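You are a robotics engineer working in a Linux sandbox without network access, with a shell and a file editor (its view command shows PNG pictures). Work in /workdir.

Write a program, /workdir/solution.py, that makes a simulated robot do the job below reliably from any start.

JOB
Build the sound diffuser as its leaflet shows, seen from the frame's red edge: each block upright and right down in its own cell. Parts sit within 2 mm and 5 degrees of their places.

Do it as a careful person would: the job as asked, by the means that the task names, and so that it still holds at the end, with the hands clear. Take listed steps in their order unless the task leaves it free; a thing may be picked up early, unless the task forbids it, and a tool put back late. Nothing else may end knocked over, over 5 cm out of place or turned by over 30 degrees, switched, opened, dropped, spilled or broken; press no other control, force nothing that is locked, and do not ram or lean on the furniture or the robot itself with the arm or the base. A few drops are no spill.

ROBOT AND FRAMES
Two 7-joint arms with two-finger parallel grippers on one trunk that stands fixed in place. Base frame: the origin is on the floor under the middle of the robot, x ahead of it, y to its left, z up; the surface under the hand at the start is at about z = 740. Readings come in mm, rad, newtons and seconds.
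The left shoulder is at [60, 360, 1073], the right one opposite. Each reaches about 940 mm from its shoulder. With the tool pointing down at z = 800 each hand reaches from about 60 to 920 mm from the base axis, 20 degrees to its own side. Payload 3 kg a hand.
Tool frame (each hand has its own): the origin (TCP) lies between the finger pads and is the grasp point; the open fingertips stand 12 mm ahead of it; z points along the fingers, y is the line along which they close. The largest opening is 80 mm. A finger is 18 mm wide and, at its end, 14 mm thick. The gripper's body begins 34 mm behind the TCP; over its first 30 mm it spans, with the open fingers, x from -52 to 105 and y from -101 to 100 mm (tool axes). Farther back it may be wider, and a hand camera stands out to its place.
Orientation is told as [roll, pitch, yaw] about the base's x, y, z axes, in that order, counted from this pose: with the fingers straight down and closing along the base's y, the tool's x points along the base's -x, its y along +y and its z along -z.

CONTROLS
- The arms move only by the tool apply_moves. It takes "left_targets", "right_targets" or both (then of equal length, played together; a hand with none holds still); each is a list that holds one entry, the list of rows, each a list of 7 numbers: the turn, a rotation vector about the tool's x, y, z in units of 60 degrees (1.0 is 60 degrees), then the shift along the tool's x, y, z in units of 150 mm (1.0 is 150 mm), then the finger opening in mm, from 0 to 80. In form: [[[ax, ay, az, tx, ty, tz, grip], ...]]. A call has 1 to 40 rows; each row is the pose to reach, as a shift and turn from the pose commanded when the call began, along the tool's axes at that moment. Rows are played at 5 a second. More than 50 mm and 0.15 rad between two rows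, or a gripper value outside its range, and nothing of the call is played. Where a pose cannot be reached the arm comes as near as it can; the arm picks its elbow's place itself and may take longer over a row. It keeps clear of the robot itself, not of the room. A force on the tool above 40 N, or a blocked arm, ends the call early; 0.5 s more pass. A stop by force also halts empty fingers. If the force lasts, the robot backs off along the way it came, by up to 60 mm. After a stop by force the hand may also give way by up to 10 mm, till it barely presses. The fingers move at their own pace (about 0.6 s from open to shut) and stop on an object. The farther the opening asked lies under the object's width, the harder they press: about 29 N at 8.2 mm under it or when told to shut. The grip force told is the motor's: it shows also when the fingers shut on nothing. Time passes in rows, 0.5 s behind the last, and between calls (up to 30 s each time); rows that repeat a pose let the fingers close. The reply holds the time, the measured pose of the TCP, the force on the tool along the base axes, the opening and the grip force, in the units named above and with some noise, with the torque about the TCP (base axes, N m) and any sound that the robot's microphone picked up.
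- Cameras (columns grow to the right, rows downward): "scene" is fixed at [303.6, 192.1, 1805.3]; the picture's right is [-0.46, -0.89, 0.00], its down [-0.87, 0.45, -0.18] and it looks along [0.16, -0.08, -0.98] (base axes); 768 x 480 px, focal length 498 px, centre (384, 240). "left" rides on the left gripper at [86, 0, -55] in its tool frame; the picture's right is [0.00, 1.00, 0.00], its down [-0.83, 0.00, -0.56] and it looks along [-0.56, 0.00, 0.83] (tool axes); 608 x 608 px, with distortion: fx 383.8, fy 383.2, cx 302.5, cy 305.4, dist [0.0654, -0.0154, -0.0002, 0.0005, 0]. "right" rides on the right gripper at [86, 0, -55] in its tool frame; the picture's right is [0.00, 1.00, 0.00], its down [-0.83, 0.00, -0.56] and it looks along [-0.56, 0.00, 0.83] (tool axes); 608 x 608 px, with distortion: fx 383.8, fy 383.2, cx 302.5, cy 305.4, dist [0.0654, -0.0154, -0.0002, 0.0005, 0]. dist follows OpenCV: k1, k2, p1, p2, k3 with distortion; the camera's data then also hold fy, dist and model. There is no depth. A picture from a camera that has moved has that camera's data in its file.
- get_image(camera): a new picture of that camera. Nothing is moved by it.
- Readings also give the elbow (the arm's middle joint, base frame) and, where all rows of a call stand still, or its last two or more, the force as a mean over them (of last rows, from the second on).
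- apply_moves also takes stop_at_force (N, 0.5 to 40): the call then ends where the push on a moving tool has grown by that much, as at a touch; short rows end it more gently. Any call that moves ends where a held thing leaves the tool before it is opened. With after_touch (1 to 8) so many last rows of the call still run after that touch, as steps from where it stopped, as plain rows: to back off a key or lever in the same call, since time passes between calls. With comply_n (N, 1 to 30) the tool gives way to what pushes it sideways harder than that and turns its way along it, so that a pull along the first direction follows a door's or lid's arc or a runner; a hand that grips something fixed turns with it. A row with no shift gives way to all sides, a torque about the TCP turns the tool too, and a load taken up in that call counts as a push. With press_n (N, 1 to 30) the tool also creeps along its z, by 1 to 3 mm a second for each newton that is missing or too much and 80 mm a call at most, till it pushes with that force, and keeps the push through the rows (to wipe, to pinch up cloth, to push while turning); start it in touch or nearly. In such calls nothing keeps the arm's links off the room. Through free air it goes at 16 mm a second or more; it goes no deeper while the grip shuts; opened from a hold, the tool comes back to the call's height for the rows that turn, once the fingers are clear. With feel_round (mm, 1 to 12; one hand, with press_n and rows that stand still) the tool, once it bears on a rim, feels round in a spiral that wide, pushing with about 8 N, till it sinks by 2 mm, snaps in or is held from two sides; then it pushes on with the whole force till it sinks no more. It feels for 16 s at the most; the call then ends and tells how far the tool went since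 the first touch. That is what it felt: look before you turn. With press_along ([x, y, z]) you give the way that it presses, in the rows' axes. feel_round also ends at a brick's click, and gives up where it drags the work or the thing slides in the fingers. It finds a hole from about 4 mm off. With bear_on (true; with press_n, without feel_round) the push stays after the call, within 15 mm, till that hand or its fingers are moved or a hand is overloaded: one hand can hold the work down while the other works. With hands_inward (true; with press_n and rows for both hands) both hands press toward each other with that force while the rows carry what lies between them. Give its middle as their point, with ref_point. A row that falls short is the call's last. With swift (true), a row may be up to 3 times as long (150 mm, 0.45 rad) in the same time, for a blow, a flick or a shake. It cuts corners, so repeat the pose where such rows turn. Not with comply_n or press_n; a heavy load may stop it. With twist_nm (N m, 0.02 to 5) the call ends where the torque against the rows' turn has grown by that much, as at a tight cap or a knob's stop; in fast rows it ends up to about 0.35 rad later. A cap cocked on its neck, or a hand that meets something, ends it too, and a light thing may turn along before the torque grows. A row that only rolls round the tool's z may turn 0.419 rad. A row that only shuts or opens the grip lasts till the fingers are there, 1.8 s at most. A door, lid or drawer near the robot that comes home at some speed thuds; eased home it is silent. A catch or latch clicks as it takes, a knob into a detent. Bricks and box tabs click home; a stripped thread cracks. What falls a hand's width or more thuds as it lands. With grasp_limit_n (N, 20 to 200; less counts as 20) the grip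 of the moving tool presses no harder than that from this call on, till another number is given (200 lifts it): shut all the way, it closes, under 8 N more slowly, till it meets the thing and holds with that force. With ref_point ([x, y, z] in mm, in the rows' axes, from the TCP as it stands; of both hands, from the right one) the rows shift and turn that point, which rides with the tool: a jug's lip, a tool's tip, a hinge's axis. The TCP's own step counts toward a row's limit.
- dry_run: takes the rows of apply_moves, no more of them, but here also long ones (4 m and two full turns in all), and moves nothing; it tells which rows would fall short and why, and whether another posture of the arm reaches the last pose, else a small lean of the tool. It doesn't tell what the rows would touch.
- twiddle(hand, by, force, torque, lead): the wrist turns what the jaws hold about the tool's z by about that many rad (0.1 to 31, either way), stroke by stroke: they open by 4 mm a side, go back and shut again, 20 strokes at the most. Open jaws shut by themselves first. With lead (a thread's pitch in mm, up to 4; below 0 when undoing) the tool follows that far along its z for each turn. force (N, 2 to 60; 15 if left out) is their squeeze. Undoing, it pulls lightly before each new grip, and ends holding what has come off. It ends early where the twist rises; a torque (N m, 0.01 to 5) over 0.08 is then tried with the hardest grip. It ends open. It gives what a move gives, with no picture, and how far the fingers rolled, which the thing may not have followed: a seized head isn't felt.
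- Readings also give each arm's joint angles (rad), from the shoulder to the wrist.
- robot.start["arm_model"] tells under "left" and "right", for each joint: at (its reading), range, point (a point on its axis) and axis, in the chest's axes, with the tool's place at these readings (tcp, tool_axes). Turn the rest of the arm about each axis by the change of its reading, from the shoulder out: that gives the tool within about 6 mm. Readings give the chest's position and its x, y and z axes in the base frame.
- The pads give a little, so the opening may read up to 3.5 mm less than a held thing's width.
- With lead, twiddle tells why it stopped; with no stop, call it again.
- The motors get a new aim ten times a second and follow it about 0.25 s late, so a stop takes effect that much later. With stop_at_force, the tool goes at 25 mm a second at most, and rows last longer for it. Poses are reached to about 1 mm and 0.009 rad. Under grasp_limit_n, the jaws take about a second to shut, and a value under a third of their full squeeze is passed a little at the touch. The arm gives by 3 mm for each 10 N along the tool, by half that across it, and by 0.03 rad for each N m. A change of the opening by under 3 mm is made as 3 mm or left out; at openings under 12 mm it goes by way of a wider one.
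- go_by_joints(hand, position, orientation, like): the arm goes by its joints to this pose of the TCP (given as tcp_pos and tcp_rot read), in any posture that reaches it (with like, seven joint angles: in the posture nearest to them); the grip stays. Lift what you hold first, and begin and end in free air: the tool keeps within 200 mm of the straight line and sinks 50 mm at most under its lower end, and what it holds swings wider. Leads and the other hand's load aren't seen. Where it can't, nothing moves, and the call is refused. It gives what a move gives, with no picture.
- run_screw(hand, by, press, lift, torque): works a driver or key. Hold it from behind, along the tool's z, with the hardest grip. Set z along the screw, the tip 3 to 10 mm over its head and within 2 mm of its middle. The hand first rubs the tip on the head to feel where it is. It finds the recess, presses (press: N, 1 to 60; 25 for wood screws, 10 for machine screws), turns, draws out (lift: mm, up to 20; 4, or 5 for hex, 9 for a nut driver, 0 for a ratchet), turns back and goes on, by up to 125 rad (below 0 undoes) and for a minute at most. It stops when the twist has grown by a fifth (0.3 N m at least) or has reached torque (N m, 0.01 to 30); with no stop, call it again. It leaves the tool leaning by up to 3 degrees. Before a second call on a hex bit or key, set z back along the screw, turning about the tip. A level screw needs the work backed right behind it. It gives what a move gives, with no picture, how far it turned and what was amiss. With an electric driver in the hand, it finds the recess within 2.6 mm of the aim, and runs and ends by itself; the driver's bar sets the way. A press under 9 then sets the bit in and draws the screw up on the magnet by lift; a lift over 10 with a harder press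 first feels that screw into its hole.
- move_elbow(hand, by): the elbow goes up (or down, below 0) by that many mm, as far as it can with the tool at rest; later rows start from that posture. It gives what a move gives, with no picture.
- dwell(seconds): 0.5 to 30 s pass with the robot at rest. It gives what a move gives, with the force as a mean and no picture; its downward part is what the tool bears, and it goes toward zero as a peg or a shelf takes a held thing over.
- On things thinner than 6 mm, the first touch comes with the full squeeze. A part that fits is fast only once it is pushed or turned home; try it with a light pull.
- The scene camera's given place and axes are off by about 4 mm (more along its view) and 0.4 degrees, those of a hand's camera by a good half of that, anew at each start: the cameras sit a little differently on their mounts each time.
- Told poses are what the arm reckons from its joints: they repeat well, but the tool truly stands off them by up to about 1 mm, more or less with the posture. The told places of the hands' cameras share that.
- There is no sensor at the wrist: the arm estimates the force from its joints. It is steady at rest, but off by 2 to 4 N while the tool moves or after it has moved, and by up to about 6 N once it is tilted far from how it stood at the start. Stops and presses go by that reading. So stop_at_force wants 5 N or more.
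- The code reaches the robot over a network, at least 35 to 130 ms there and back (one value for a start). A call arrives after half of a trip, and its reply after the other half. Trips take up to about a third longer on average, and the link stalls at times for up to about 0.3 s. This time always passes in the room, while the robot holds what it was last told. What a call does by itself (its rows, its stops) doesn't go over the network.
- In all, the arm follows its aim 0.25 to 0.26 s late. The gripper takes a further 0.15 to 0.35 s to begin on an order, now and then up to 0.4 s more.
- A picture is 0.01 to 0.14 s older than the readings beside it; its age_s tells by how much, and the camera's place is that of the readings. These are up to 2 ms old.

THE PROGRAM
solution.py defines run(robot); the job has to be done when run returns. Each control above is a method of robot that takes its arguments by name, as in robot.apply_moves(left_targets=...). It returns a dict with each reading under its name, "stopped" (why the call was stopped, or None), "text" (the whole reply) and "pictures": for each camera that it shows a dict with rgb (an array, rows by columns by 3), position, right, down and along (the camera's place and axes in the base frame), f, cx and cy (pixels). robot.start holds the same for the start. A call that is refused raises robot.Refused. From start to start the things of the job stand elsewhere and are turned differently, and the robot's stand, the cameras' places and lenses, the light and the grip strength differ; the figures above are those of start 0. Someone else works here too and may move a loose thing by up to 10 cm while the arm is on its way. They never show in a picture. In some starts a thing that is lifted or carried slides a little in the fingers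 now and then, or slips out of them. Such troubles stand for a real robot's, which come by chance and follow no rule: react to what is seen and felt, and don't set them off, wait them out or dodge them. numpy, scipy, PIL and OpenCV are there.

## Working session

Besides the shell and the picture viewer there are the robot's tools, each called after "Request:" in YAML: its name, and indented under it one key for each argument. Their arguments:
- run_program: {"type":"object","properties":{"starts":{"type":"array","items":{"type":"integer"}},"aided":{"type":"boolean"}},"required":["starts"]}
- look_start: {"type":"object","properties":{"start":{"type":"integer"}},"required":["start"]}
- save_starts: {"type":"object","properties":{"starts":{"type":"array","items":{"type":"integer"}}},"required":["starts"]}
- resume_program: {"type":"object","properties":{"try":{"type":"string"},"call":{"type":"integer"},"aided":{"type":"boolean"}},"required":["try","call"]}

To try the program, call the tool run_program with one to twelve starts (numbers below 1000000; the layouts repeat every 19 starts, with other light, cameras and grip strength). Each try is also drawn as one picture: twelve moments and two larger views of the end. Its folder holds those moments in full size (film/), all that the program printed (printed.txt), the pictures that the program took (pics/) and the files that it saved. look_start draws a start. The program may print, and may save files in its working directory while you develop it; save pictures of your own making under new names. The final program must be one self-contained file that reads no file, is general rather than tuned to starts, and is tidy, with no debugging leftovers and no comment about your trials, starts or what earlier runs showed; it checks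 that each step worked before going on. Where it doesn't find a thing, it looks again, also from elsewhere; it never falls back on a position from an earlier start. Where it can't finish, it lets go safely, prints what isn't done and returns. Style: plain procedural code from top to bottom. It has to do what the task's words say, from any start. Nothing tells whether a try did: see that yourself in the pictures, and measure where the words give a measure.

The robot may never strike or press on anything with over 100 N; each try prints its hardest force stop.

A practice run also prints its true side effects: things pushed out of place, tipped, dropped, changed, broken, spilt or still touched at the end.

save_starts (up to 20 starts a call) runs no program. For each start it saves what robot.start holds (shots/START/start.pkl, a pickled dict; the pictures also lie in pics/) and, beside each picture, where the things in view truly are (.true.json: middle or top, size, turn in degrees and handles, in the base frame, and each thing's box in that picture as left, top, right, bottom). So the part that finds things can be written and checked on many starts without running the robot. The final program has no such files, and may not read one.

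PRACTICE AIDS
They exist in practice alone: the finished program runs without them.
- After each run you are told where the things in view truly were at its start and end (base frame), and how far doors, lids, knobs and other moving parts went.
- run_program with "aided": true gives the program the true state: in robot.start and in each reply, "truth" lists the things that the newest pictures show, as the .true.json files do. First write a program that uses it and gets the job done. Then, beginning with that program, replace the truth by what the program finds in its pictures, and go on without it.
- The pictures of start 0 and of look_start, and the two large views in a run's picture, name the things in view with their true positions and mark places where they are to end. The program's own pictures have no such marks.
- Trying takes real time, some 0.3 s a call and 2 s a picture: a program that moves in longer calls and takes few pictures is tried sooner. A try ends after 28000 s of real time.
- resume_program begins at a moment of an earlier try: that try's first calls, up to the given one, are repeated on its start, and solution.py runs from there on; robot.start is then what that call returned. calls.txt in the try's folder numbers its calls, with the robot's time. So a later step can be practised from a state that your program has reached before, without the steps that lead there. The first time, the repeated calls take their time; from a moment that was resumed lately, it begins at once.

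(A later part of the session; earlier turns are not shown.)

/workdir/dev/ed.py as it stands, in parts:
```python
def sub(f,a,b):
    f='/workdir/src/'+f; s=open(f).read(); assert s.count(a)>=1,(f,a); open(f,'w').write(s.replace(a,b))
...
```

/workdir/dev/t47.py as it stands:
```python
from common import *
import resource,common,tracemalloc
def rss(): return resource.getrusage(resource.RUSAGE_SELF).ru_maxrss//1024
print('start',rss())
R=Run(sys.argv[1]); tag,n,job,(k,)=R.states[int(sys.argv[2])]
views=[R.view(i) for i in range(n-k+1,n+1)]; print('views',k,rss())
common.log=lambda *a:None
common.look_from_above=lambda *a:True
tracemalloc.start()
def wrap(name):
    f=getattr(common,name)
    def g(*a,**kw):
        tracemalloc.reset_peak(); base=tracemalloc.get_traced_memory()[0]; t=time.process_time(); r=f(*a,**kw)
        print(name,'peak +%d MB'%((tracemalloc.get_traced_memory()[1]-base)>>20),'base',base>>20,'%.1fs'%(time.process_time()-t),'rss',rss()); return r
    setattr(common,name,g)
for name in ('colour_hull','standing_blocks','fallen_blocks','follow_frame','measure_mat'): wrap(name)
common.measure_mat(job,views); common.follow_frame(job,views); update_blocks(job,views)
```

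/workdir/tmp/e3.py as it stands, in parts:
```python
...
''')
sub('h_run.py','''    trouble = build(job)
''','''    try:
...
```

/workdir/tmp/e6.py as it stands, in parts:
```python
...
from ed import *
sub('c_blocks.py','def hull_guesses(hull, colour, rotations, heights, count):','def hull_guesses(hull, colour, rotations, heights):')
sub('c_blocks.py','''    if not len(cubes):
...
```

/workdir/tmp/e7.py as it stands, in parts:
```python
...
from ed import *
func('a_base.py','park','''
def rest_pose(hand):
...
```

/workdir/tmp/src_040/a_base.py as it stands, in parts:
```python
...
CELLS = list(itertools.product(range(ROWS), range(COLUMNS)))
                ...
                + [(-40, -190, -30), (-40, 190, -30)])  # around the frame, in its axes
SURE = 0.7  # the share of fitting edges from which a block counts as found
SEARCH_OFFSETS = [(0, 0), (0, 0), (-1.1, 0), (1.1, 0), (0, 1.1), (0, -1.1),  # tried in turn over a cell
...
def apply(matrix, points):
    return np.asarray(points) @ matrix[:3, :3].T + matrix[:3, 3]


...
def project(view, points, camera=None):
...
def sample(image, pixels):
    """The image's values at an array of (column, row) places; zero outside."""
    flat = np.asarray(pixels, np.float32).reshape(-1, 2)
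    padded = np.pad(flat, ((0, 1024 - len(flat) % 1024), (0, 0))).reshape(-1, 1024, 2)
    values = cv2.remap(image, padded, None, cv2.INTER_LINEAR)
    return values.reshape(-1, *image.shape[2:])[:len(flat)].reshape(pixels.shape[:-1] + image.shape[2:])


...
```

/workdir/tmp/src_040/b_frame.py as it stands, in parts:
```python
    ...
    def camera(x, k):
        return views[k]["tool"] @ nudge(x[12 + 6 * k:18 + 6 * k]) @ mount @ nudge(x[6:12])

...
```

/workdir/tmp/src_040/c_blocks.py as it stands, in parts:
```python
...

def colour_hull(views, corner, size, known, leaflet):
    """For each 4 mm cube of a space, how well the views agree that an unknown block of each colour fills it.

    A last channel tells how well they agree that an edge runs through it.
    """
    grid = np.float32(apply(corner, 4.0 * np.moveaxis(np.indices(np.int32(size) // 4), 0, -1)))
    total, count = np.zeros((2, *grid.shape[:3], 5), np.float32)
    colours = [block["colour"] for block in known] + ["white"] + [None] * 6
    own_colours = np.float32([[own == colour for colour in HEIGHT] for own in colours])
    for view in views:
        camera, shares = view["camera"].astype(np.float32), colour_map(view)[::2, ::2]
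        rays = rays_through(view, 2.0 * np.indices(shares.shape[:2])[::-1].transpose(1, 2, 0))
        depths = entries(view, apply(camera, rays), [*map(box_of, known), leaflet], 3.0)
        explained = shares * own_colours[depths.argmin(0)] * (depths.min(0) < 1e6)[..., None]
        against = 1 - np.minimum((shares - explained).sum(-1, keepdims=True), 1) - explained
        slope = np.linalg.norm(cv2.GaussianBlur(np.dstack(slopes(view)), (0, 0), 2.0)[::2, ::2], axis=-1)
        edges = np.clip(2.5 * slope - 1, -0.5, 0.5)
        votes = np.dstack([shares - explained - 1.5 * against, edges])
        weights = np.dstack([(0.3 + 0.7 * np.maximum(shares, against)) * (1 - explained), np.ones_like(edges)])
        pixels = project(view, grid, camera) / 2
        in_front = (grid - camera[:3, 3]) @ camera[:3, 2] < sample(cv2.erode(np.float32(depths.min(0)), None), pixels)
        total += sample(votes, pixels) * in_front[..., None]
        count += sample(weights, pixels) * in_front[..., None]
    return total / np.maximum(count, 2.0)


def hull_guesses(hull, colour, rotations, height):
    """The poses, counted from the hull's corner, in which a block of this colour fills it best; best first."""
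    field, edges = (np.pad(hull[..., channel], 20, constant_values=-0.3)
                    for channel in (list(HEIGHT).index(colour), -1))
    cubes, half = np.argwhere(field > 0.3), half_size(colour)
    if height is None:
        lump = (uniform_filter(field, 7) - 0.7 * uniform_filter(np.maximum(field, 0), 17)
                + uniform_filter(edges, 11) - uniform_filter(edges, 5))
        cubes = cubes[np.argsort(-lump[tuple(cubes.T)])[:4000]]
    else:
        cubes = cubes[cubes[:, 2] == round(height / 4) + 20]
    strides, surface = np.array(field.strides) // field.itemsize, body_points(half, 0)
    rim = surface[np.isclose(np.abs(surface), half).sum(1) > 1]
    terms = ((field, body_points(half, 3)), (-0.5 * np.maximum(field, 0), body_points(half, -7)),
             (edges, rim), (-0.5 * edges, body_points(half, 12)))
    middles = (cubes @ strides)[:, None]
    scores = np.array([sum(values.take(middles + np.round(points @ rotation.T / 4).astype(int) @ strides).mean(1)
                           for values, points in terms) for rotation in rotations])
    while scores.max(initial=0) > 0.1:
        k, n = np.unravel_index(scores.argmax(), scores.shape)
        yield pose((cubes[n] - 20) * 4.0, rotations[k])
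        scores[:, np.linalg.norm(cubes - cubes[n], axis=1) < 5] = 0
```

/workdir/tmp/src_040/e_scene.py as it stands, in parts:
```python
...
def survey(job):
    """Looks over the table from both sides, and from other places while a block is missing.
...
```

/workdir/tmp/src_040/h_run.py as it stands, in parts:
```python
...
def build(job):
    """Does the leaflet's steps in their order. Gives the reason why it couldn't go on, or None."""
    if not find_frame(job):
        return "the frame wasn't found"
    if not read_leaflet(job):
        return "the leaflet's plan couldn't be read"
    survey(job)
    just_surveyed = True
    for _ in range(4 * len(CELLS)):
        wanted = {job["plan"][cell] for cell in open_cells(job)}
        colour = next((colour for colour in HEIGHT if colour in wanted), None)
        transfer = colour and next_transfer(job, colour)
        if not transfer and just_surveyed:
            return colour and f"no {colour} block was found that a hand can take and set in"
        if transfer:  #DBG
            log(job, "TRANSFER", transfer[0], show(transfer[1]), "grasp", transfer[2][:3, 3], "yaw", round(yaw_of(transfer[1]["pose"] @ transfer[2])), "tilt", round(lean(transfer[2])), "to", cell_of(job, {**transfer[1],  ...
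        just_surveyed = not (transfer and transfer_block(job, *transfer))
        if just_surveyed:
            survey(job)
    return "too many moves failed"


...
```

```bash
cd /workdir; cat src/e_scene.py
```

```text
# ---------------------------------------------------------------- getting to know the table

def calibrate_hand(job, hand, frame):
    """Looks at the frame from close by and calibrates the hand's camera on it. Gives the frame's pose, or None."""
    side = HANDS[hand]
    views = [look_at(job, hand, apply(frame, [0, side * y, 0]), away, pitch, -side * yaw)
             for y, away, pitch, yaw in ((20, 250, 20, 0), (40, 230, 5, 50), (20, 250, 8, -25), (30, 240, -8, 10))]
    frame, mount, share = calibrate(views, frame, job["mount"][hand])
    log(job, "calibrated", hand, frame[:3, 3], Rotation.from_matrix(frame[:3, :3]).as_rotvec(degrees=True), share)  #DBG
    if share < 0.6:
        return None
    job["mount"][hand] = mount
    views = [{**view, "camera": view["tool"] @ mount} for view in views]
    job["cast"][hand] = job["cast"][hand] + colour_cast(views, frame)
    return frame


def find_frame(job):
    """Looks for the frame from one place after another and measures it with each hand. Tells whether that worked."""
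    for hand, x, y in (("right", 560, -110), ("left", 560, 110), ("right", 680, -200), ("right", 450, -150),
                       ("right", 560, -350), ("left", 600, 330), ("right", 600, -30)):
        rough = spot_frame(look_at(job, hand, np.array([x, y, TABLE_Z + 30]), 380, 12, 0))
        frames = [None] if rough is None else [calibrate_hand(job, each, rough) for each in HANDS]
        if all(frame is not None for frame in frames):
            job["frame"] = pose((frames[0][:3, 3] + frames[1][:3, 3]) / 2,
                                turn("z", heading(frames[0][:3, 0] + frames[1][:3, 0])))
            for each, frame in zip(HANDS, frames):
                job["correction"][each] = job["frame"] @ np.linalg.inv(frame)
                job["aim"][each] = job["correction"][each] @ job["aim"][each]
            return True
    return False


def read_leaflet(job):
    """Reads the plan till two views from different places agree. Notes the plan and where the leaflet stands."""
    readings = []
    for pitch, y in itertools.product((0, 10, -8), (-110, -30, -190, 50, 130, 220)):
        hand = "left" if apply(job["frame"], [0, y, 0])[1] > 30 else "right"
        reading = plan_in_view(look_at(job, hand, apply(job["frame"], [130, y, 10]), 290, pitch, 0))
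        log(job, "leaflet", hand, y, pitch, reading and "".join(reading[0][cell][:2] for cell in CELLS))  #DBG
        if reading is None:
            continue
        for earlier in readings:
            if earlier[0] == reading[0] and np.linalg.norm(earlier[1] - reading[1]) > 55:
                job["plan"] = reading[0]
                job["fixtures"].append(leaflet_box(earlier, reading))
                return True
        readings.append(reading)
    return False


def measure_mat(job, views):
    """The mat's front edge and its two sides in the frame's axes: how far its colour runs on from the frame."""
    grid = plane_grid((-400, -500), (-FRAME_HALF[0] - 10, 501), -FRAME_HEIGHT, 4.0)
    points = apply(job["frame"], grid)
    logs = np.array([np.where(hidden(view, points, [])[..., None], np.nan, sample(view["log"], project(view, points)))
                     for view in views])
    hues = logs - logs.mean(-1, keepdims=True)
    middle = grid.shape[1] // 2
    mat_hue = np.nanmedian(hues[:, -12:, middle - 25:middle + 25].reshape(-1, 3), 0)
    is_mat = (np.linalg.norm(hues - mat_hue, axis=-1) < 0.15).any(0)
    depth = np.cumprod(is_mat[::-1, middle - 30:middle + 30].mean(1) > 0.4).sum()
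    across = is_mat[-max(depth, 1):].mean(0) > 0.3
    right, left = np.cumprod(across[middle::-1]).sum(), np.cumprod(across[middle:]).sum()
    return grid[-1, 0, 0] + 2 - 4 * depth, 2.0 - 4 * right, 4 * left - 2.0


def note_fixtures(job, views):
    """Notes the table, the mat and the frame as boxes, and keeps the hands off what lies beside the mat."""
    frame = job["mat axes"] = job["frame"]
    front, right, left = job["mat"] = measure_mat(job, views)
    table, mat = -FRAME_HEIGHT - MAT_THICKNESS, -FRAME_HEIGHT
    job["ground"] = [box_between(frame, (-900, -900, table - 100), (900, 900, table)),
                     box_between(frame, (front, right, table), (FRAME_HALF[0] + 30, left, mat)), frame_box(frame)]
    job["fixtures"] += [box_between(frame, (front - 10, edge + side * 30, table), (300, side * 900, table + 50))
                        for edge, side in ((right, -1), (left, 1))]
    log(job, "mat", job["mat"])  #DBG


def cell_pose(frame, cell, colour):
    return frame @ pose(cell_middle(cell) + (HEIGHT[colour] / 2 - CELL_DEPTH) * UP)


def cell_of(job, block):
    """The cell in which the block stands upright and right down, or None."""
    for cell in CELLS:
        if distance(block["pose"], cell_pose(job["frame"], cell, block["colour"])) < 4 and lean(block["pose"]) < 4:
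            return cell
    return None


def is_near_cube(block):
    return abs(HEIGHT[block["colour"]] - SIDE) < 5


def is_upright(block):
    """Whether the block is known to stand upright; of a near cube, only a view from straight above tells that."""
    return lean(block["pose"]) <= 4 and ("seen from above" in block or not is_near_cube(block))


def is_raised(job, block):
    """Whether the block is off the mat and the table."""
    return lowest(box_of(block)) > job["frame"][2, 3] - FRAME_HEIGHT + 4


def is_built_in(job, block):
    return is_upright(block) and job["plan"].get(cell_of(job, block)) == block["colour"]


def open_cells(job):
    built = [cell_of(job, block) for block in job["blocks"] if is_built_in(job, block)]
    return [cell for cell in CELLS if cell not in built]


def other_boxes(job, block):
    return [box_of(other) for other in job["blocks"] if other is not block]


def hiding_boxes(job, block):
    """What may hide a part of the block: the other blocks and the frame."""
    return other_boxes(job, block) + job["ground"][2:]


def missing(job, colour):
    return list(job["plan"].values()).count(colour) - sum(block["colour"] == colour for block in job["blocks"])


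def is_known(job, block):
    return any(other is block for other in job["blocks"])


def without(job, block):
    """The job as it would be with that block gone."""
    return {**job, "blocks": [other for other in job["blocks"] if other is not block]}


def forget(job, block):
    job["blocks"] = without(job, block)["blocks"]


def settled(job, matrix, colour):
    """The pose with a face flat on the table, the mat or the frame, or None if the block doesn't rest that way."""
    axis = np.abs(matrix[2, :3]).argmax()
    up = matrix[:3, axis] * np.sign(matrix[2, axis])
    levels = job["frame"][2, 3] - np.array([0, CELL_DEPTH, FRAME_HEIGHT, FRAME_HEIGHT + MAT_THICKNESS])
    offsets = levels + half_size(colour)[axis] - matrix[2, 3]
    offset = offsets[np.abs(offsets).argmin()]
    if up[2] < np.cos(np.radians(4)) or abs(offset) > 3:
        return None
    return pose(matrix[:3, 3] + offset * UP, Rotation.from_rotvec(np.cross(up, UP)).as_matrix() @ matrix[:3, :3])


def refit(job, block, views, reaches=(6, 4, 2.5, 2), turning=0.2):
    """The block as the views have it, with its "share" of fitting edges, less what it lacks of its colour.

    It may turn by about that many rad, but a block that rests flat is kept flat.
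    """
    colour, others = block["colour"], hiding_boxes(job, block)
    start, spread = settled(job, block["pose"], colour), [4] * 3 + [0.75 * turning] * 3
    if start is None:
        start = block["pose"]
    else:
        vertical = np.abs(start[2, :3]) > 0.7
        spread = np.r_[np.where(vertical, 0.05, 5), np.where(vertical, turning, 0.001)]
    matrix, share = fit_box(views, start, half_size(colour), others, spread, reaches)
    seen = {"colour": colour, "pose": matrix}
    return {**seen, "share": share - max(0.6 - (colour_share(views, seen, others) or 0), 0)}


def rolled(block, axis):
    """The block in the same place, but with what was that axis of it as its own z."""
    return {**block, "pose": block["pose"] @ pose(rotation=np.roll(np.eye(3), 2 - axis, 1))}


def look_closely(job, target, pitch, yaws):
    """A view of the target with the hand, the distance and the yaw that are easiest and clear of the fixtures."""
    def awkwardness(choice):
        hand, *aspect = choice
        tool = outlook(job, hand, *aspect)
        is_clear = clearance(hand_and_load(tool, OPEN, []), job["fixtures"]) > 20
        return not is_clear, min(strain(job, hand, tool), 100) + 2 * (hand != job["hand"]) + aspect[1] / 20

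    return look_at(job, *min(itertools.product(HANDS, [target], (220, 300, 380), [pitch], yaws), key=awkwardness))


def look_from_above(job, block):
    """Looks straight down on a block. Tells whether it is there.

    For a near cube that rests flat on the mat or the table, this view also shows which way up it is.
    """
    view = look_closely(job, block["pose"][:3, 3], PLUMB, (0, -50, 50, -100, 100))
    rest = without(job, block)
    seen = refit(rest, block, [view])
    is_flat = settled(job, block["pose"], block["colour"]) is not None
    may_roll = is_near_cube(block) and is_flat and not is_raised(job, block)
    if may_roll:
        seen = refit(rest, rolled(seen, short_axis(view, *box_of(seen), hiding_boxes(job, block))), [view])
    log(job, "  above", show(seen), seen["pose"][:3, 3] - block["pose"][:3, 3])  #DBG
    is_there = seen["share"] + block["share"] > 1.2
    if is_there and may_roll:
        block.update({"pose": seen["pose"], "seen from above": True})
    return is_there


def is_possible(job, block):
    """Whether the block rests on something without being inside it.

    If it leans, it may dip into the frame or over the table's edge; and it may have pushed other blocks aside a little.
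    """
    leans = settled(job, block["pose"], block["colour"]) is None
    at_edge = apply(np.linalg.inv(job["mat axes"]), block["pose"][:3, 3])[0] < job["mat"][0]
    in_cell = any(distance(block["pose"], cell_pose(job["frame"], cell, block["colour"])) < 4 for cell in CELLS)
    to_ground, to_blocks = gaps_to([box_of(block)], job["ground"]), clearance([box_of(block)], other_boxes(job, block))
    dips = [SIDE / 2 * (leans and at_edge), 0, CELL_DEPTH * (leans or in_cell)]
    return min(*to_ground, to_blocks) < 4 and min(to_ground + dips) > -3 and to_blocks > -6


def fitted_freely(job, views, colour, guesses):
    """Blocks of this colour, fitted in any stance from each of the guessed poses."""
    half, others = half_size(colour), hiding_boxes(job, None)
    poses = [fit_box(views, guess, half, others, [5, 5, 5, 0.2, 0.2, 0.2], (8, 6, 4, 2.5))[0] for guess in guesses]
    return sorted((refit(job, {"colour": colour, "pose": matrix}, views, (3, 2)) for matrix in poses),
                  key=lambda block: -block["share"])


def standing_blocks(job, views, hull, corner, colour):
    """Fitted guesses for blocks of this colour that stand upright on the table, the mat or the frame."""
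    stances, blocks = [turn("z", yaw) for yaw in np.arange(0, 90, 7.5)], []
    for floor in job["ground"]:
        guesses = hull_guesses(hull, colour, stances, highest(floor) + HEIGHT[colour] / 2 - corner[2, 3])
        for guess in itertools.islice(guesses, missing(job, colour) + 3):
            matrix, _ = fit_box(views, corner @ guess, half_size(colour), hiding_boxes(job, None),
                                [5, 5, 0.5, 0.01, 0.01, 0.2], (8, 6, 4, 2.5))
            blocks.append(refit(job, {"colour": colour, "pose": matrix}, views, (3, 2)))
    return blocks


def fallen_blocks(job, views, hull, corner, colour):
    """Fitted guesses for blocks of this colour in any stance, or in an open cell."""
    others = hiding_boxes(job, None)
    stances = [turn("zyz", [spin, tilt, yaw]) for tilt in range(0, 91, 15) for spin in (0, 30, 60)
               for yaw in np.linspace(0, 360, int(24 * np.sin(np.radians(tilt))) + 1, endpoint=False)]
    rough = ({"colour": colour, "pose": corner @ guess} for guess in hull_guesses(hull, colour, stances, None))
    borne = (block for block in rough if clearance([box_of(block)], job["ground"] + others) < 12)
    guesses = [guess for block in itertools.islice(borne, missing(job, colour) + 3)
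               for guess in snap_to_edges(views, block, others)]
    guesses += [cell_pose(job["frame"], cell, colour) for cell in open_cells(job)]
    blocks = fitted_freely(job, views, colour, guesses)
    return blocks + [refit(job, rolled(block, axis), views) for block in blocks[:5] if is_near_cube(block)
                     for axis in (0, 1)]


def is_same_place(first, second):
    """Whether two poses agree, whichever axis is which."""
    return distance(first, second) < 5 and np.abs(first[:3, :3].T @ second[:3, :3]).max(0).min() > 0.985


def add_missing_blocks(job, views):
    """Searches the views for the missing blocks: the likely stances and places first, and the clear finds first."""
    front, right, left = job["mat"]
    on_mat, on_table = ((front - 8, right - 8), (FRAME_HALF[0] + 70, left + 8)), ((-330, -460), (260, 460))
    refuted = []
    for search, (low, high), least_share in ((standing_blocks, on_table, SURE), (fallen_blocks, on_mat, SURE),
                                             (standing_blocks, on_table, 0.6), (fallen_blocks, on_table, 0.55)):
        colours = [colour for colour in HEIGHT if missing(job, colour) > 0]
        if not colours:
            break
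        corner = job["mat axes"] @ pose([*low, -30])
        hull = colour_hull(views, corner, [*np.subtract(high, low), 210], job["blocks"], job["fixtures"][0])
        found = [block for colour in colours for block in search(job, views, hull, corner, colour)]
        for block in sorted(found, key=lambda block: (is_near_cube(block), -block["share"])):
            if (block["share"] < least_share or missing(job, block["colour"]) <= 0 or not is_possible(job, block)
                    or any(is_same_place(block["pose"], place) for place in refuted)):
                continue
            if (block["share"] >= SURE and not is_near_cube(block)) or look_from_above(job, block):
                job["blocks"].append({**block, "moves": 0})
                log(job, "  found", show(block), search is fallen_blocks)  #DBG
            else:
                refuted.append(block["pose"])


def follow_frame(job, views):
    """Measures the frame anew. If it has been pushed, the blocks in its cells have gone along."""
    old, built = job["frame"], [block for block in job["blocks"] if is_built_in(job, block)]

    def match(view, placed, reach):
        boxes = [(placed @ np.linalg.inv(old) @ box, half) for box, half in map(box_of, built)]
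        return match_frame(view, placed, boxes, reach)

    for guess in itertools.chain([old], map(spot_frame, views[-6:] if open_cells(job) else [])):
        if guess is None:
            continue
        frame, share = fit_edges(views, pose([*guess[:2, 3], old[2, 3]], guess[:3, :3]), match,
                                 [20, 20, 0.001, 1e-5, 1e-5, 0.2], (20, 14, 9, 6, 4, 2.5, 2))
        log(job, "  FRAME" if share < 0.5 or distance(frame, old) + 2 * angle_between(frame, old) > 2.5 else "  still", share, frame[:3, 3] - old[:3, 3], angle_between(frame, old))  #DBG
        if share < 0.4:
            continue
        if distance(frame, old) + 2 * angle_between(frame, old) > 2.5:
            job["frame"], job["ground"][2] = frame, frame_box(frame)
            for block in built:
                block["pose"] = frame @ np.linalg.inv(old) @ block["pose"]
        return


def check_seat(job, block, views):
    """Forgets a built-in block whose cell doesn't show its colour, and corrects one that clearly stands askew."""
    others = hiding_boxes(job, block)
    share = colour_share(views, block, others)
    if share is None:
        return
    seated = refit(job, block, views)
    if not open_cells(job): log(job, "  seated", block["colour"], share, seated["share"])  #DBG
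    if share < 0.35:
        log(job, "  seated block gone", show(block), share)  #DBG
        forget(job, block)
    elif seated["share"] < 0.6:
        askew = fitted_freely(without(job, block), views, block["colour"], snap_to_edges(views, block, others))[0]
        log(job, "  askew?", show(seated), show(askew))  #DBG
        if askew["share"] > max(seated["share"] + 0.3, 0.8):
            log(job, "  seated block gone askew", show(askew))  #DBG
            block.update(askew, moves=0)


def update_blocks(job, views):
    """Drops the blocks that are no longer where they were, and adds those that the views show anew.

    A block in its cell may only be covered by one that isn't found yet, so those in the cells are checked last.
    The white ones are left out: they sit too low to be knocked, and down in the shade they look like an empty cell.
    """
    for block in [block for block in job["blocks"] if not is_built_in(job, block)]:
        block.update(refit(job, block, views))
        if block["share"] < 0.6:
            forget(job, block)
    add_missing_blocks(job, views)
    if len(job["blocks"]) == len(CELLS):
        for block in [block for block in job["blocks"] if is_built_in(job, block) and block["colour"] != "white"]:
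            check_seat(job, block, views)
        add_missing_blocks(job, views)


def survey(job):
    """Looks over the table from both sides, and from other places while a block is missing.

    Close looks come first: at where a block was lost, or down into the frame once it is full.
    """
    views = []
    if "lost at" in job:
        target = np.r_[job.pop("lost at")[:2], job["frame"][2, 3]]
        views = [look_closely(job, target, pitch, yaws)
                 for pitch, yaws in ((0, (50, 75)), (PLUMB, (0, -50, 50)), (0, (-50, -75)))]
    elif not open_cells(job):
        views = [look_closely(job, apply(job["frame"], [0, y, 60]), PLUMB, (0,)) for y in (-85, 0, 85)]
    for outlooks in (((-120, 90, 400, 18, 0), (-150, 220, 400, 23, 0), (-20, 290, 400, 12, 0)),
                     ((-200, 60, 300, 25, 30), (-180, 280, 300, 5, -30), (20, 200, 300, 25, 20), (10, 40, 280, 25, 0)),
                     ((-110, 170, 280, 25, -20), (-240, 320, 330, 20, 20), (60, 320, 330, 25, -20),
                      (70, 90, 330, 10, 30))):
        for hand in sorted(HANDS, key=lambda hand: hand != job["hand"]):
            side = HANDS[hand]
            views += [look_at(job, hand, apply(job["frame"], [x, side * y, -FRAME_HEIGHT]), away, pitch, -side * yaw)
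                      for x, y, away, pitch, yaw in outlooks]
        if not job["ground"]:
            note_fixtures(job, views)
        keep_state(job, "survey", len(views))  #DBG
        follow_frame(job, views)
        update_blocks(job, views)
        log(job, "survey", len(views), {colour: missing(job, colour) for colour in HEIGHT})  #DBG
        if len(job["blocks"]) == len(CELLS):
            break
```

```bash
cd /workdir; cat src/g_act.py; cat src/f_plan.py
```

```text
# ---------------------------------------------------------------- taking and setting down

def is_holding(job, hand):
    return abs(job["reading"][hand + "_grip_width"] - SIDE) < 4


def feel_to(job, hand, goals, step=20.0):
    """Moves slowly and stops at a touch. Tells whether the tool arrived without one."""
    return move(job, hand, goals, step, stop_at_force=TOUCH)


def let_go(job, hand):
    """Opens the fingers, unless they have shut on nothing, and rises clear of everything."""
    if job["reading"][hand + "_grip_width"] > 5:
        set_grip(job, hand, AJAR)
    job["held"] = None
    move(job, hand, [raised(job["aim"][hand], [], free_level(job))])
    lift_elbow(job, hand)


def look_again(job, hand, block, is_between_fingers=False):
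    """Measures a block anew from where the hand is. Tells whether it is still there, as far as can be seen.

    Between the fingers only one face of it may show, which tells little of how it is turned.
    """
    view = take_view(job, hand)
    if colour_share([view], block, hiding_boxes(job, block)) is None:
        log(job, "  hidden")  #DBG
        return True
    turning, least_share = (0.01, 0.25) if is_between_fingers else (0.2, 0.45)
    seen = refit(job, block, [view], (10, 6, 4, 2.5, 2), turning)
    log(job, "  look", show(seen), seen["pose"][:3, 3] - block["pose"][:3, 3])  #DBG
    if seen["share"] < least_share:
        keep_state(job, "look", block)  #DBG
        forget(job, block)
        return False
    block.update(seen)
    return True


def take(job, hand, block, grasp):
    """Goes down to the block and grips it, looking before each step. Gives its pose in the tool's axes, or None."""
    planned = block["pose"]
    job["grip"][hand] = AJAR
    if not travel(job, hand, planned @ grasp, []):
        job["failed"].append(planned @ grasp)
        return None
    for attempt in range(5):
        if not look_again(job, hand, block, attempt > 0):
            return None
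        if distance(block["pose"], planned) > 8 or angle_between(block["pose"], planned) > 12:
            return None
        tool, wanted = tool_pose(job, hand), block["pose"] @ grasp
        if attempt and distance(tool, wanted) < 0.7 + 0.8 * attempt and angle_between(tool, wanted) < 2:
            set_grip(job, hand, SHUT)
            log(job, "  grip", job["reading"][hand + "_grip_width"], job["reading"][hand + "_grip_force"], (np.linalg.inv(tool) @ wanted)[:3, 3])  #DBG
            if is_holding(job, hand):
                return pose((np.linalg.inv(tool) @ wanted)[:3, 3] * [1, 0, 1]) @ np.linalg.inv(grasp)
            break
        if not feel_to(job, hand, [wanted @ np.linalg.inv(tool) @ job["aim"][hand]]):
            job["failed"].append(wanted)
            break
    forget(job, block)
    return None


def loosen(job, hand, block):
    """Rights a held block that leans in a cell: wedged there, it would take the frame up with it."""
    axis = block["pose"][:3, 2] * np.sign(block["pose"][2, 2])
    foot = block["pose"][:3, 3] - axis * HEIGHT[block["colour"]] / 2
    middles = apply(job["frame"], [cell_middle(cell) - CELL_DEPTH / 2 * UP for cell in CELLS])
    if 3 < lean(block["pose"]) < 30 and np.linalg.norm(middles - foot, axis=1).min() < 9:
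        log(job, "  FRAME loosen", show(block))  #DBG
        feel_to(job, hand, [nudge([*foot, *np.cross(axis, UP)]) @ pose(-foot) @ job["aim"][hand]], 3.0)


def measure_hold(job, hand, block, hold):
    """The block's pose in the tool's axes, and the view that shows it.

    The block is taken to have slid or swung in the fingers only where that fits the picture clearly better.
    """
    view, half, others = take_view(job, hand), half_size(block["colour"]), hiding_boxes(job, block)
    across, lengthwise = np.abs(hold[1, :3]) > 0.7, np.arange(3) == np.abs(hold[2, :3]).argmax()
    firm = np.r_[np.where(lengthwise, 0.05, 1), np.where(across, 0.01, 0.005)]
    loose = np.r_[np.where(across, 0.5, 5), np.where(across, 0.1, 0.01)]
    matrix, share = fit_box([view], view["tool"] @ hold, half, others, firm)
    first = share  #DBG
    for swing, sink in itertools.product((0, -6, 6, -14, 14, -25, 25, -40, 40, -55, 55), (0, 5, 10, 15)):
        guess = shifted(view["tool"] @ pose(rotation=turn("y", swing)) @ hold, -sink * UP)
        other, other_share = fit_box([view], guess, half, others, loose, (10, 6, 4, 2.5, 2))
        if other_share - 0.12 > max(share, 0.3):
            matrix, share = other, other_share - 0.12
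        if share > 0.65:
            break
    seen = np.linalg.inv(view["tool"]) @ matrix
    log(job, "  hold", first, "SLID" if share != first else "", other_share, swing, sink, seen[:3, 3] - hold[:3, 3], Rotation.from_matrix(seen[:3, :3] @ hold[:3, :3].T).as_rotvec(degrees=True))  #DBG
    return seen, view


def line_up(job, hand, block, hold, goal):
    """Brings the block's foot to where it is in the goal pose, making up for what the arm lags behind.

    Each correction ends going down, as the way into the cell does, so that the lag stays the same.
    """
    foot = [0, 0, -np.sign(goal[2, 2]) * HEIGHT[block["colour"]] / 2]
    aim = goal @ np.linalg.inv(hold)
    for _ in range(4):
        if not feel_to(job, hand, [shifted(aim, 5 * UP), aim], 3.0):
            break
        error = (apply(goal, foot) - apply(tool_pose(job, hand) @ hold, foot)) * [1, 1, 0]
        log(job, "    line up", error)  #DBG
        if np.abs(error).max() < 0.45:
            break
        aim = shifted(aim, 0.8 * error)


def lower(job, hand, hold, goal):
    """Lowers the held block till it bears. Tells how far above the goal it is then."""
    for _ in range(2):
        feel_to(job, hand, [shifted(job["aim"][hand], (goal[2, 3] - 9 - (job["aim"][hand] @ hold)[2, 3]) * UP)], 2.5)
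        above = (tool_pose(job, hand) @ hold)[2, 3] - goal[2, 3]
        log(job, "  down", (tool_pose(job, hand) @ hold)[:3, 3] - goal[:3, 3], job["reading"][hand + "_ft_force"])  #DBG
        if not 2 < above < CELL_DEPTH - 3:
            break
    return above


def set_down(job, hand, block, hold, goal):
    """Carries the held block to the goal and lowers it till it rests there. Tells whether it does, and the hold.

    A block that lands on the cell's rim is lifted and tried again a little to the side.
    """
    half = half_size(block["colour"])
    in_cell = cell_of(job, {**block, "pose": goal}) is not None
    if not travel(job, hand, goal @ np.linalg.inv(hold), [(hold, half)]) or not is_holding(job, hand):
        return False, hold
    hold, view = measure_hold(job, hand, block, hold)
    grasp = np.linalg.inv(hold)
    if blockers(job, block, goal, grasp, -2.0) != frozenset() or not travel(job, hand, goal @ grasp, [(hold, half)]):
        return False, hold
    rim, target = CELL_DEPTH * in_cell, goal
    for offset in SEARCH_OFFSETS if in_cell else SEARCH_OFFSETS[:2]:
        feel_to(job, hand, [shifted(target, (rim + 7) * UP) @ np.linalg.inv(hold)])
        if not is_holding(job, hand):
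            break
        hold, view = measure_hold(job, hand, block, hold)
        if in_cell:
            frame, share = fit_frame(view, job["frame"], other_boxes(job, block) + [(view["tool"] @ hold, half)])
            target = frame @ np.linalg.inv(job["frame"]) @ goal if share > 0.3 else goal
            log(job, "  frame", round(share, 2), target[:3, 3] - goal[:3, 3], offset)  #DBG
            line_up(job, hand, block, hold, shifted(target, [*offset, rim + 2]))
        if not is_holding(job, hand):
            break
        above = lower(job, hand, hold, target)
        if above <= (2 if in_cell else 6):
            return is_holding(job, hand), hold
        move(job, hand, [shifted(job["aim"][hand], 7 * UP)])
        if above > rim + 5 and offset != (0, 0):
            break
    return False, hold


def put_down_here(job, hand):
    """Lowers a block that is still held till it bears, and lets go."""
    if job["held"] is not None and is_holding(job, hand):
        feel_to(job, hand, [shifted(job["aim"][hand], -300 * UP)])
    job["lost at"] = tool_pose(job, hand)[:3, 3]
    let_go(job, hand)


def transfer_block(job, hand, block, grasp, goal):
    """Moves one block to its goal, or failing that onto the mat. Tells whether the table is then as expected."""
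    job["hand"] = hand
    hold = take(job, hand, block, grasp)
    if hold is None:
        let_go(job, hand)
        return is_known(job, block)
    job["held"], origin = block, block["pose"]
    loosen(job, hand, block)
    for attempt in range(4):
        is_down, hold = set_down(job, hand, block, hold, goal)
        if is_down or not is_holding(job, hand):
            break
        job["failed"].append(goal @ np.linalg.inv(hold))
        spare = spare_place(job, hand, block, hold)
        goal = origin if spare is None else spare
        log(job, "  FALLBACK", spare is not None, goal[:3, 3], lean(goal))  #DBG
    if not is_down:
        put_down_here(job, hand)
        forget(job, block)
        return False
    let_go(job, hand)
    block.update(pose=goal, moves=block["moves"] + 1)
    may_lie = is_near_cube(block) and not is_built_in(job, block)
    if look_again(job, hand, block) and may_lie and not look_from_above(job, block):
        forget(job, block)
    return is_known(job, block) and attempt == 0


# ---------------------------------------------------------------- choosing what to move, and how

def has_fallen(job, block):
    """Whether the block may lie or lean, or stands on or in the frame where it doesn't belong."""
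    return not is_built_in(job, block) and (is_raised(job, block) or not is_upright(block))


def grasps_for(job, block):
    """Poses of the tool in the block's own axes, and what speaks against each. A fallen block may be taken anywhere."""
    top = HEIGHT[block["colour"]] / 2
    holds = [(tilt, 0, top - depth) for tilt in (0, -8, 8, -15, 15, -30, 30) for depth in (11, 7, 2)]
    sides = [turn("xz", [end, side]) for end in (0, 180) for side in range(0, 360, 90)]
    if has_fallen(job, block):
        holds += itertools.product(range(-105, 106, 15), (-19, -14, -7, 0, 7, 14, 19),
                                   {top - 4, top - 11, max(top - 33, 0), 0})
        sides = QUARTER_TURNS if is_near_cube(block) else sides
    tools = np.array([pose([x, 0, z], turn("y", tilt) @ TOOL_DOWN) for tilt, x, z in holds])
    pads = tools[:, :3, 3] + 2 * tools[:, :3, 2]
    insets = np.minimum(SIDE / 2 - np.abs(pads[:, 0]), top - np.abs(pads[:, 2]))
    costs = np.maximum(13 - insets, 0) ** 2 / 10 + 6 * np.maximum(4 - insets, 0)
    tools, costs = tools[insets > 1], costs[insets > 1]
    return np.concatenate([pose(rotation=side) @ tools for side in sides]), np.tile(costs, len(sides))


def strain(job, hand, tools):
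    """How awkward each pose of the tool is for the arm; infinite where it is out of the question."""
    side = HANDS[hand]
    stretches = np.array([stretch(job, hand, pose(height * UP) @ tools) for height in (0, 70, 140)])
    longest, shortest = stretches.max(0), stretches.min(0)
    yaw, tilt = yaw_of(tools), np.degrees(np.arccos(np.clip(-tools[..., 2, 2], -1, 1)))
    twist = side * (heading(tools[..., :3, 3] - job["shoulder"][hand]) - yaw)
    cost = (np.abs(yaw) / 50 + tilt / 6 + np.maximum(tilt - 45, 0) / 3
            + np.maximum(longest - 640, 0) / 10 + np.maximum(230 - shortest, 0) / 5)
    for failed in job["failed"]:
        cost = cost + 15 * (distance(tools, failed) < 12) * (np.abs(tools - failed)[..., :3, :3].max((-1, -2)) < 0.15)
    possible = ((tilt < 65) & (np.abs(tools[..., 2, 1]) < 0.6) & (twist > -105) & (twist < 150) & (np.abs(yaw) < 150)
                & (longest < FULL_STRETCH) & (shortest > 205) & (side * tools[..., 1, 3] > -360))
    return np.where(possible, cost, np.inf)


def swept(boxes, direction):
    """The boxes, again and again on their way up in that direction."""
    return [(shifted(box, height * direction), half) for height in (0, 15, 35, 70, 120) for box, half in boxes]


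def blockers(job, block, place, grasp, margin=2.0):
    """The ids of the blocks that keep the hand from getting down to the block at that place and up again with it.

    None if something else is in the way.
    """
    tool, box = place @ grasp, (place, half_size(block["colour"]))
    hand = hand_and_load(tool, AJAR, [])
    fixtures = [fixture for fixture in job["fixtures"] if clearance([box], [fixture]) > -15]
    if (clearance(hand, [box] + job["ground"]) < margin
            or clearance(swept(body_boxes(tool), way_up(tool)), fixtures) < margin):
        return None
    boxes = other_boxes(job, None)
    allowed = -2.0 + np.minimum(gaps_to([box], boxes), 0) * (place is block["pose"])
    in_the_way = (gaps_to(swept(hand, way_up(tool)), boxes) < margin) | (gaps_to(swept([box], UP), boxes) < allowed)
    return frozenset(id(other) for other in itertools.compress(job["blocks"], in_the_way) if other is not block)


def can_follow(job, hand, way):
    """Asks the robot whether the arm can follow these poses from where it is."""
    make_room_for(job, hand)
    rows = [row_for(np.linalg.inv(job["aim"][hand]) @ tool, job["grip"][hand]) for tool in way]
    reply = job["robot"].dry_run(**{hand + "_targets": [rows]})
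    if "short" in reply["text"]: log(job, "dry run", hand, way[3][:3, 3], way[-1][:3, 3], reply["text"][:200])  #DBG
    return "fall short" not in reply["text"]


def is_in_reach(job, hand, block, grasp, goal):
    """Whether the arm can go to the block and on with it to the goal."""
    take, leave = block["pose"] @ grasp, goal @ grasp
    carry = route({**job, "held": block}, take, leave, [(np.linalg.inv(grasp), half_size(block["colour"]))])
    return can_follow(job, hand, route(job, job["aim"][hand], take, []) + [take] + carry + [leave])


def transfers_for(job, wishes):
    """The ways to bring a block to one of its goals, easiest first, from wishes of (block, goals, their costs).

    Each is given as (hand, block, grasp, goal), with the blocks that bar it. A barred way is left out if only some
    of those blocks bar an easier one.
    """
    corners = np.concatenate([apply(box, body_points(half, 0)) for box, half in hand_and_load(np.eye(4), AJAR, [])])
    options = []
    for (block, goals, goal_costs), hand in itertools.product(wishes, HANDS):
        grasps, grasp_costs = grasps_for(job, block)
        taking = grasp_costs + strain(job, hand, block["pose"] @ grasps) + (hand != job["hand"])
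        for k in np.flatnonzero(np.isfinite(taking)):
            tools = goals @ grasps[k]
            is_above_mat = (tools[:, 2, :3] @ corners.T).min(1) + tools[:, 2, 3] > job["frame"][2, 3] - FRAME_HEIGHT + 2
            costs = np.where(is_above_mat, taking[k] + goal_costs + strain(job, hand, tools), np.inf)
            options += [(costs[n], hand, block, k, grasps[k], goals[n]) for n in np.flatnonzero(np.isfinite(costs))]
    at_start, groups = {}, []
    for _, hand, block, k, grasp, goal in sorted(options, key=lambda option: option[0]):
        if (id(block), k) not in at_start:
            at_start[id(block), k] = blockers(job, block, block["pose"], grasp)
        first = at_start[id(block), k]
        if first is None or any(group <= first for group in groups):
            continue
        second = blockers(job, block, goal, grasp)
        if second is not None and not any(group <= first | second for group in groups):
            groups += [first | second] if first | second else []
            yield (hand, block, grasp, goal), first | second


def best_transfer(job, wishes):
    """The easiest transfer that nothing bars and that the arm can follow, or None."""
    free = (transfer for transfer, group in transfers_for(job, wishes) if not group)
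    return next((transfer for transfer in itertools.islice(free, 60) if is_in_reach(job, *transfer)), None)


def into_cells(job, colour):
    """Wishes for the loose blocks of a colour.

    Blocks and cells pair up from right to left, which suits the arms. Those near the frame go first, to clear the way.
    """
    blocks = sorted((block for block in job["blocks"] if block["colour"] == colour and not is_built_in(job, block)),
                    key=lambda block: block["pose"][1, 3])
    seats = sorted((cell_pose(job["frame"], cell, colour) for cell in open_cells(job) if job["plan"][cell] == colour),
                   key=lambda seat: seat[1, 3])
    turns = [pose(rotation=turn("xz", [end, side])) for end in (0, 180) for side in range(0, 360, 90)]
    goals, ranks = np.array([seat @ each for seat in seats for each in turns]), np.repeat(range(len(seats)), len(turns))
    return [(block, goals, 4.0 * np.abs(ranks - rank) + (distance(block["pose"], job["frame"]) - 250) / 25)
            for rank, block in enumerate(blocks)]


def onto_mat(job, block, may_lie=False, keep_clear=()):
    """The wish to have a block upright on a roomy spot of the mat that both hands reach; with may_lie, or else lying.

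    It goes square to the frame, or diagonally where the hand needs that. With boxes to keep clear, it is set aside:
    out of them, and toward the mat's sides.
    """
    front, right, left = job["mat"]
    half = half_size(block["colour"])
    own = plane_grid((front + 50, right + 35), (30, left - 30), -FRAME_HEIGHT, 30.0).reshape(-1, 3)
    spots = apply(job["mat axes"], own)
    taken = [box[:3, 3] for box, _ in other_boxes(job, block)]
    taken += [apply(job["frame"], cell_middle(cell)) for cell in CELLS]
    room = np.linalg.norm((spots[:, None] - taken)[..., :2], axis=-1).min(1)
    if keep_clear:
        is_clear = gaps_to(keep_clear, [(pose(spot + half[2] * UP, job["frame"][:3, :3]), half) for spot in spots]) > 8
        costs = np.where(is_clear, np.maximum(100 - room, 0) / 3 + np.maximum(240 - np.abs(own[:, 1]), 0) / 20, np.inf)
    else:
        tools = np.array([pose(spot + 100 * UP, TOOL_DOWN) for spot in spots])
        costs = (np.maximum(200 - room, 0)
                 + np.maximum(np.max([stretch(job, hand, tools) for hand in HANDS], 0) - 560, 0)) / 8
    costs[room < 65] = np.inf
    goals = []
    for k, yaw, quarter in itertools.product(np.argsort(costs)[:20], (0, 45), QUARTER_TURNS):
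        stance = turn("z", yaw) @ job["frame"][:3, :3] @ quarter
        is_lying = abs(stance[2, 2]) < 0.5
        if may_lie or not is_lying:
            goal = pose(spots[k] + (np.abs(stance[2]) @ half) * UP, stance)
            goals.append((goal, 5 + costs[k] + yaw / 3 + is_lying * (40 + 5 * abs(stance[0, 2]))))
    return (block, *(np.array(column) for column in zip(*goals)))


def spare_place(job, hand, block, hold):
    """A pose on the mat in which the block can be set down as it is held, or None."""
    _, goals, costs = onto_mat(job, block, True)
    grasp, load = np.linalg.inv(hold), [(hold, half_size(block["colour"]))]
    costs = costs + strain(job, hand, goals @ grasp)
    for goal in goals[np.argsort(costs)[:np.isfinite(costs).sum()]]:
        if (blockers(job, block, goal, grasp) == frozenset()
                and can_follow(job, hand, route(job, job["aim"][hand], goal @ grasp, load) + [goal @ grasp])):
            return goal
    return None


def as_if_moved(job, block, goal):
    return {**job, "blocks": without(job, block)["blocks"] + [{**block, "pose": goal}]}


def think_through(job, wishes, stay, keep_clear=(), depth=3):
    """Looks for moves that clear the way for one of the wishes and fulfil it, leaving the blocks whose ids are in stay.

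    Gives the wishes for the first move and the job as it would be after the last; or no wishes and None.
    """
    barred = []
    for (_, block, grasp, goal), group in transfers_for(job, wishes):
        if not group:
            return wishes, as_if_moved(job, block, goal)
        if depth and not group & stay:
            barred.append((block, grasp, goal, [other for other in job["blocks"] if id(other) in group]))
    barred.sort(key=lambda each: sum(1 + is_built_in(job, other) for other in each[-1]))
    for block, grasp, goal, group in barred[:2 * depth]:
        load = [(np.linalg.inv(grasp), half_size(block["colour"]))]
        space = list(keep_clear)
        for tool in (block["pose"] @ grasp, goal @ grasp):
            space += swept(hand_and_load(tool, AJAR, load), way_up(tool))
        first, after = [], job
        for other in sorted(group, key=lambda other: -highest(box_of(other))):
            if after and is_known(after, other):
                wish = onto_mat(after, other, has_fallen(job, other), space)
                step, after = think_through(after, [wish], stay | {id(block)}, space, depth - 1)
                first = first or step
        if after:
            return first, as_if_moved(after, block, goal)
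    return [], None


def transfer_toward(job, wishes, stay):
    """A transfer that fulfils one of the wishes, or the first one that it takes to clear the way for that; or None."""
    return best_transfer(job, think_through(job, wishes, stay)[0])


def next_transfer(job, colour):
    """The next move toward setting in a block of this colour, or None.

    What has just fallen comes first. Only for that, or if nothing else helps, a block may come out of its cell again.
    """
    wishes = into_cells(job, colour)
    loose = [block for block, _, _ in wishes]
    direct = [wish for wish in wishes if is_upright(wish[0])]
    worn = {id(block) for block in job["blocks"] if block["moves"] > 5}
    for block in job["blocks"]:
        if has_fallen(job, block) and not block["moves"]:
            straight_in = [wish for wish in direct if wish[0] is block]
            transfer = transfer_toward(job, [onto_mat(job, block, True)] + straight_in, worn)
            if transfer:
                return transfer
    stay = worn | {id(block) for block in job["blocks"] if is_built_in(job, block)}
    fallen = [block for block in loose if has_fallen(job, block) and id(block) not in worn]
    movable = [block for block in loose if block["moves"] < 1 + 2 * has_fallen(job, block)]
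    return (best_transfer(job, direct)
            or transfer_toward(job, direct + [onto_mat(job, block) for block in fallen], stay)
            or transfer_toward(job, [onto_mat(job, block, True) for block in movable], stay)
            or transfer_toward(job, direct, worn))
```

```bash
cd /workdir; cat dev/ed.py; cat dev/s.sh; python3 - <<'E'
import glob,re
# longest run of transfers that ended in a survey, per log
res=[]
for f in sorted(glob.glob('runs/03[1-9]_*/log.txt')+glob.glob('runs/040_*/log.txt')):
    L=open(f).read().split('\n')
    run=best=0; pend=False
    for l in L:
        if 'TRANSFER' in l:
            if pend: run=0
            pend=True
        elif re.search(r'\bsurvey \d',l) and pend:
            run+=1; best=max(best,run); pend=False
    res.append((best,f))
for b,f in sorted(res)[-14:]: print(b,f)
E
```

```text
def sub(f,a,b):
    f='/workdir/src/'+f; s=open(f).read(); assert s.count(a)>=1,(f,a); open(f,'w').write(s.replace(a,b))
def func(f,name,new):
    import re
    f='/workdir/src/'+f; s=open(f).read(); a=s.index('def '+name+'(')
    m=re.search(r'\n\n\n(?=\S)',s[a:]); b=a+m.start()+1 if m else len(s)
    t=s[:a]+new.strip('\n')+'\n'+s[b:] if new.strip() else s[:a]+s[b+2:]
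    open(f,'w').write(t)
#!/bin/bash
cd /workdir; date; python3 dev/sum.py $1 $2 | grep -v "survey \(9\|6\) {white: 0, orange: 0, blue: 0, brown: 0}" | sed 's/stopped in row \([0-9]*\) ([a-z]* hand): the held thing left the tool; the commanded.\{0,2\}/SLIP row \1 /' | cut -c5-135
1 runs/040_start87/log.txt
1 runs/040_start88/log.txt
2 runs/031_start23/log.txt
2 runs/031_start24/log.txt
2 runs/031_start27/log.txt
2 runs/032_start32/log.txt
2 runs/032_start37/log.txt
2 runs/032_start38/log.txt
2 runs/035_start53/log.txt
2 runs/036_start54/log.txt
2 runs/037_start95/log.txt
2 runs/039_start78/log.txt
2 runs/040_start79/log.txt
57 runs/040_start93/log.txt
```

```bash
cd /workdir; cat > tmp/hull_old.py <<'E'
E
python3 - <<'E'
import sys; sys.path.insert(0,'dev')
from ed import *
import re
s=open('src/c_blocks.py').read()
a=s.index('def colour_hull'); b=s.index('def hull_guesses')
open('tmp/hull_old.py','w').write(s[a:b].replace('def colour_hull','def colour_hull_old'))
sub('c_blocks.py','''    grid = np.float32(apply(corner, 4.0 * np.moveaxis(np.indices(np.int32(size) // 4), 0, -1)))
''','''    grid = apply(np.float32(corner), 4 * np.moveaxis(np.indices(np.int32(size) // 4, np.float32), 0, -1))
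''')
sub('c_blocks.py','''        pixels = project(view, grid, camera) / 2
        in_front = (grid - camera[:3, 3]) @ camera[:3, 2] < sample(cv2.erode(np.float32(depths.min(0)), None), pixels)
        total += sample(votes, pixels) * in_front[..., None]
        count += sample(weights, pixels) * in_front[..., None]
    return total / np.maximum(count, 2.0)
''','''        nearest = cv2.erode(np.float32(depths.min(0)), None)
        for slab in (slice(first, first + 8) for first in range(0, len(grid), 8)):
            pixels = project(view, grid[slab], camera) / 2
            in_front = (grid[slab] - camera[:3, 3]) @ camera[:3, 2] < sample(nearest, pixels)
            total[slab] += sample(votes, pixels) * in_front[..., None]
            count[slab] += sample(weights, pixels) * in_front[..., None]
    return total / np.maximum(count, 2.0, out=count)
''')
sub('h_run.py','''    just_surveyed = True
    for _ in range(4 * len(CELLS)):''','''    just_surveyed, setbacks = True, 0
    for _ in range(4 * len(CELLS)):''')
sub('h_run.py','''        if just_surveyed:
            survey(job)
''','''        setbacks = setbacks + 1 if just_surveyed else 0
        if setbacks > MOST_SETBACKS:
            break
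        if just_surveyed:
            survey(job)
''')
sub('a_base.py','''SURE = 0.7 ''','''MOST_SETBACKS = 8  # failed moves in a row, after which the job is given up
SURE = 0.7 ''')
E
sed -n 1,40p dev/common.py; dev/build.sh; cd dev; OMP_NUM_THREADS=1 python3 t47.py 040_start86 0; OMP_NUM_THREADS=1 python3 t47.py 037_start95 13
```

```text
import sys,pickle,time,glob,json,os
import numpy as np
src=''.join(open(f).read() for f in sorted(glob.glob('/workdir/src/*.py')))+open('/workdir/dev/debug.py').read()
exec(compile(src,'all','exec'))
np.set_printoptions(precision=2,suppress=True,linewidth=170)
def log(job,*w): print(*w)
def keep_state(*a): pass
def truth(start):
    T={}
    for t in json.load(open(f'/workdir/shots/{start%19}/pics/000_scene.true.json'))['things']:
        T[tuple(t['centre'])]=t
    return [(t['name'].split()[0],pose(t['centre'],turn('z',t['yaw'])),t['tilt']) for t in T.values()]
def old(start,tags=('survey',)):
    D=pickle.load(open(glob.glob(f'/workdir/runs/00[56]_start{start}/pics.pkl')[0],'rb'))
    cast={h:colour_cast([make_view(p,tool,D[h][1],80,[0,0,0]) for tag,hh,p,tool,_ in D['pics'] if tag=='cal' and hh==h],D[h][0]) for h in HANDS}
    return D,[make_view(p,D['right'][0]@np.linalg.inv(D[h][0])@tool,D[h][1],80,cast[h]) for tag,h,p,tool,_ in D['pics'] if tag in tags]
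def records(path):
    out=[]
    with open(path,'rb') as f:
        while True:
            try: out.append(pickle.load(f))
            except EOFError: return out
class Run:
    def __init__(s,name):
        s.dir=glob.glob(f'/workdir/runs/{name}')[0]; s.rec={r[0]:r for r in records(s.dir+'/views.pkl')}
        s.files=[f for f in sorted(glob.glob(s.dir+'/pics/*.png'),key=lambda f:int(os.path.basename(f).split('_')[0])) if not os.path.basename(f).startswith('000') and 'scene' not in f]
        s.states=records(s.dir+'/states.pkl') if os.path.exists(s.dir+'/states.pkl') else []
    def view(s,n):
        _,h,p,tool,mount,w,cast,_=s.rec[n]
        return make_view({**p,'rgb':cv2.imread(s.files[n-1])[:,:,::-1]},tool,mount,w,cast)
    def job(s,n): return s.rec[n][7]
def draw(v,blocks,gamma=.7):
    im=(255*(np.clip(v['rgb'],0,255)/255)**gamma).astype(np.uint8)[:,:,::-1].copy()
    for b in blocks:
        o,_,_=box_edges(*box_of(b),v['camera'][:3,3],2)
        for u in project(v,apply(b['pose'],o)): cv2.circle(im,tuple(np.round(u).astype(int).tolist()),0,(0,255,255),-1)
    return im
1691 solution.py
start 78
views 6 165
measure_mat peak +7 MB base 0 0.0s rss 167
follow_frame peak +1 MB base 0 0.5s rss 168
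colour_hull peak +169 MB base 0 1.3s rss 373
standing_blocks peak +71 MB base 67 3.5s rss 373
standing_blocks peak +71 MB base 67 3.9s rss 373
standing_blocks peak +71 MB base 67 4.6s rss 373
standing_blocks peak +71 MB base 67 4.2s rss 373
start 78
views 14 272
measure_mat peak +15 MB base 0 0.1s rss 285
follow_frame peak +2 MB base 0 1.5s rss 285
colour_hull peak +157 MB base 79 3.0s rss 533
standing_blocks peak +71 MB base 112 4.6s rss 533
colour_hull peak +110 MB base 112 2.1s rss 533
fallen_blocks peak +56 MB base 94 11.4s rss 533
colour_hull peak +157 MB base 94 3.0s rss 572
standing_blocks peak +71 MB base 112 5.0s rss 572
colour_hull peak +157 MB base 112 3.4s rss 572
fallen_blocks peak +140 MB base 112 21.5s rss 572
```

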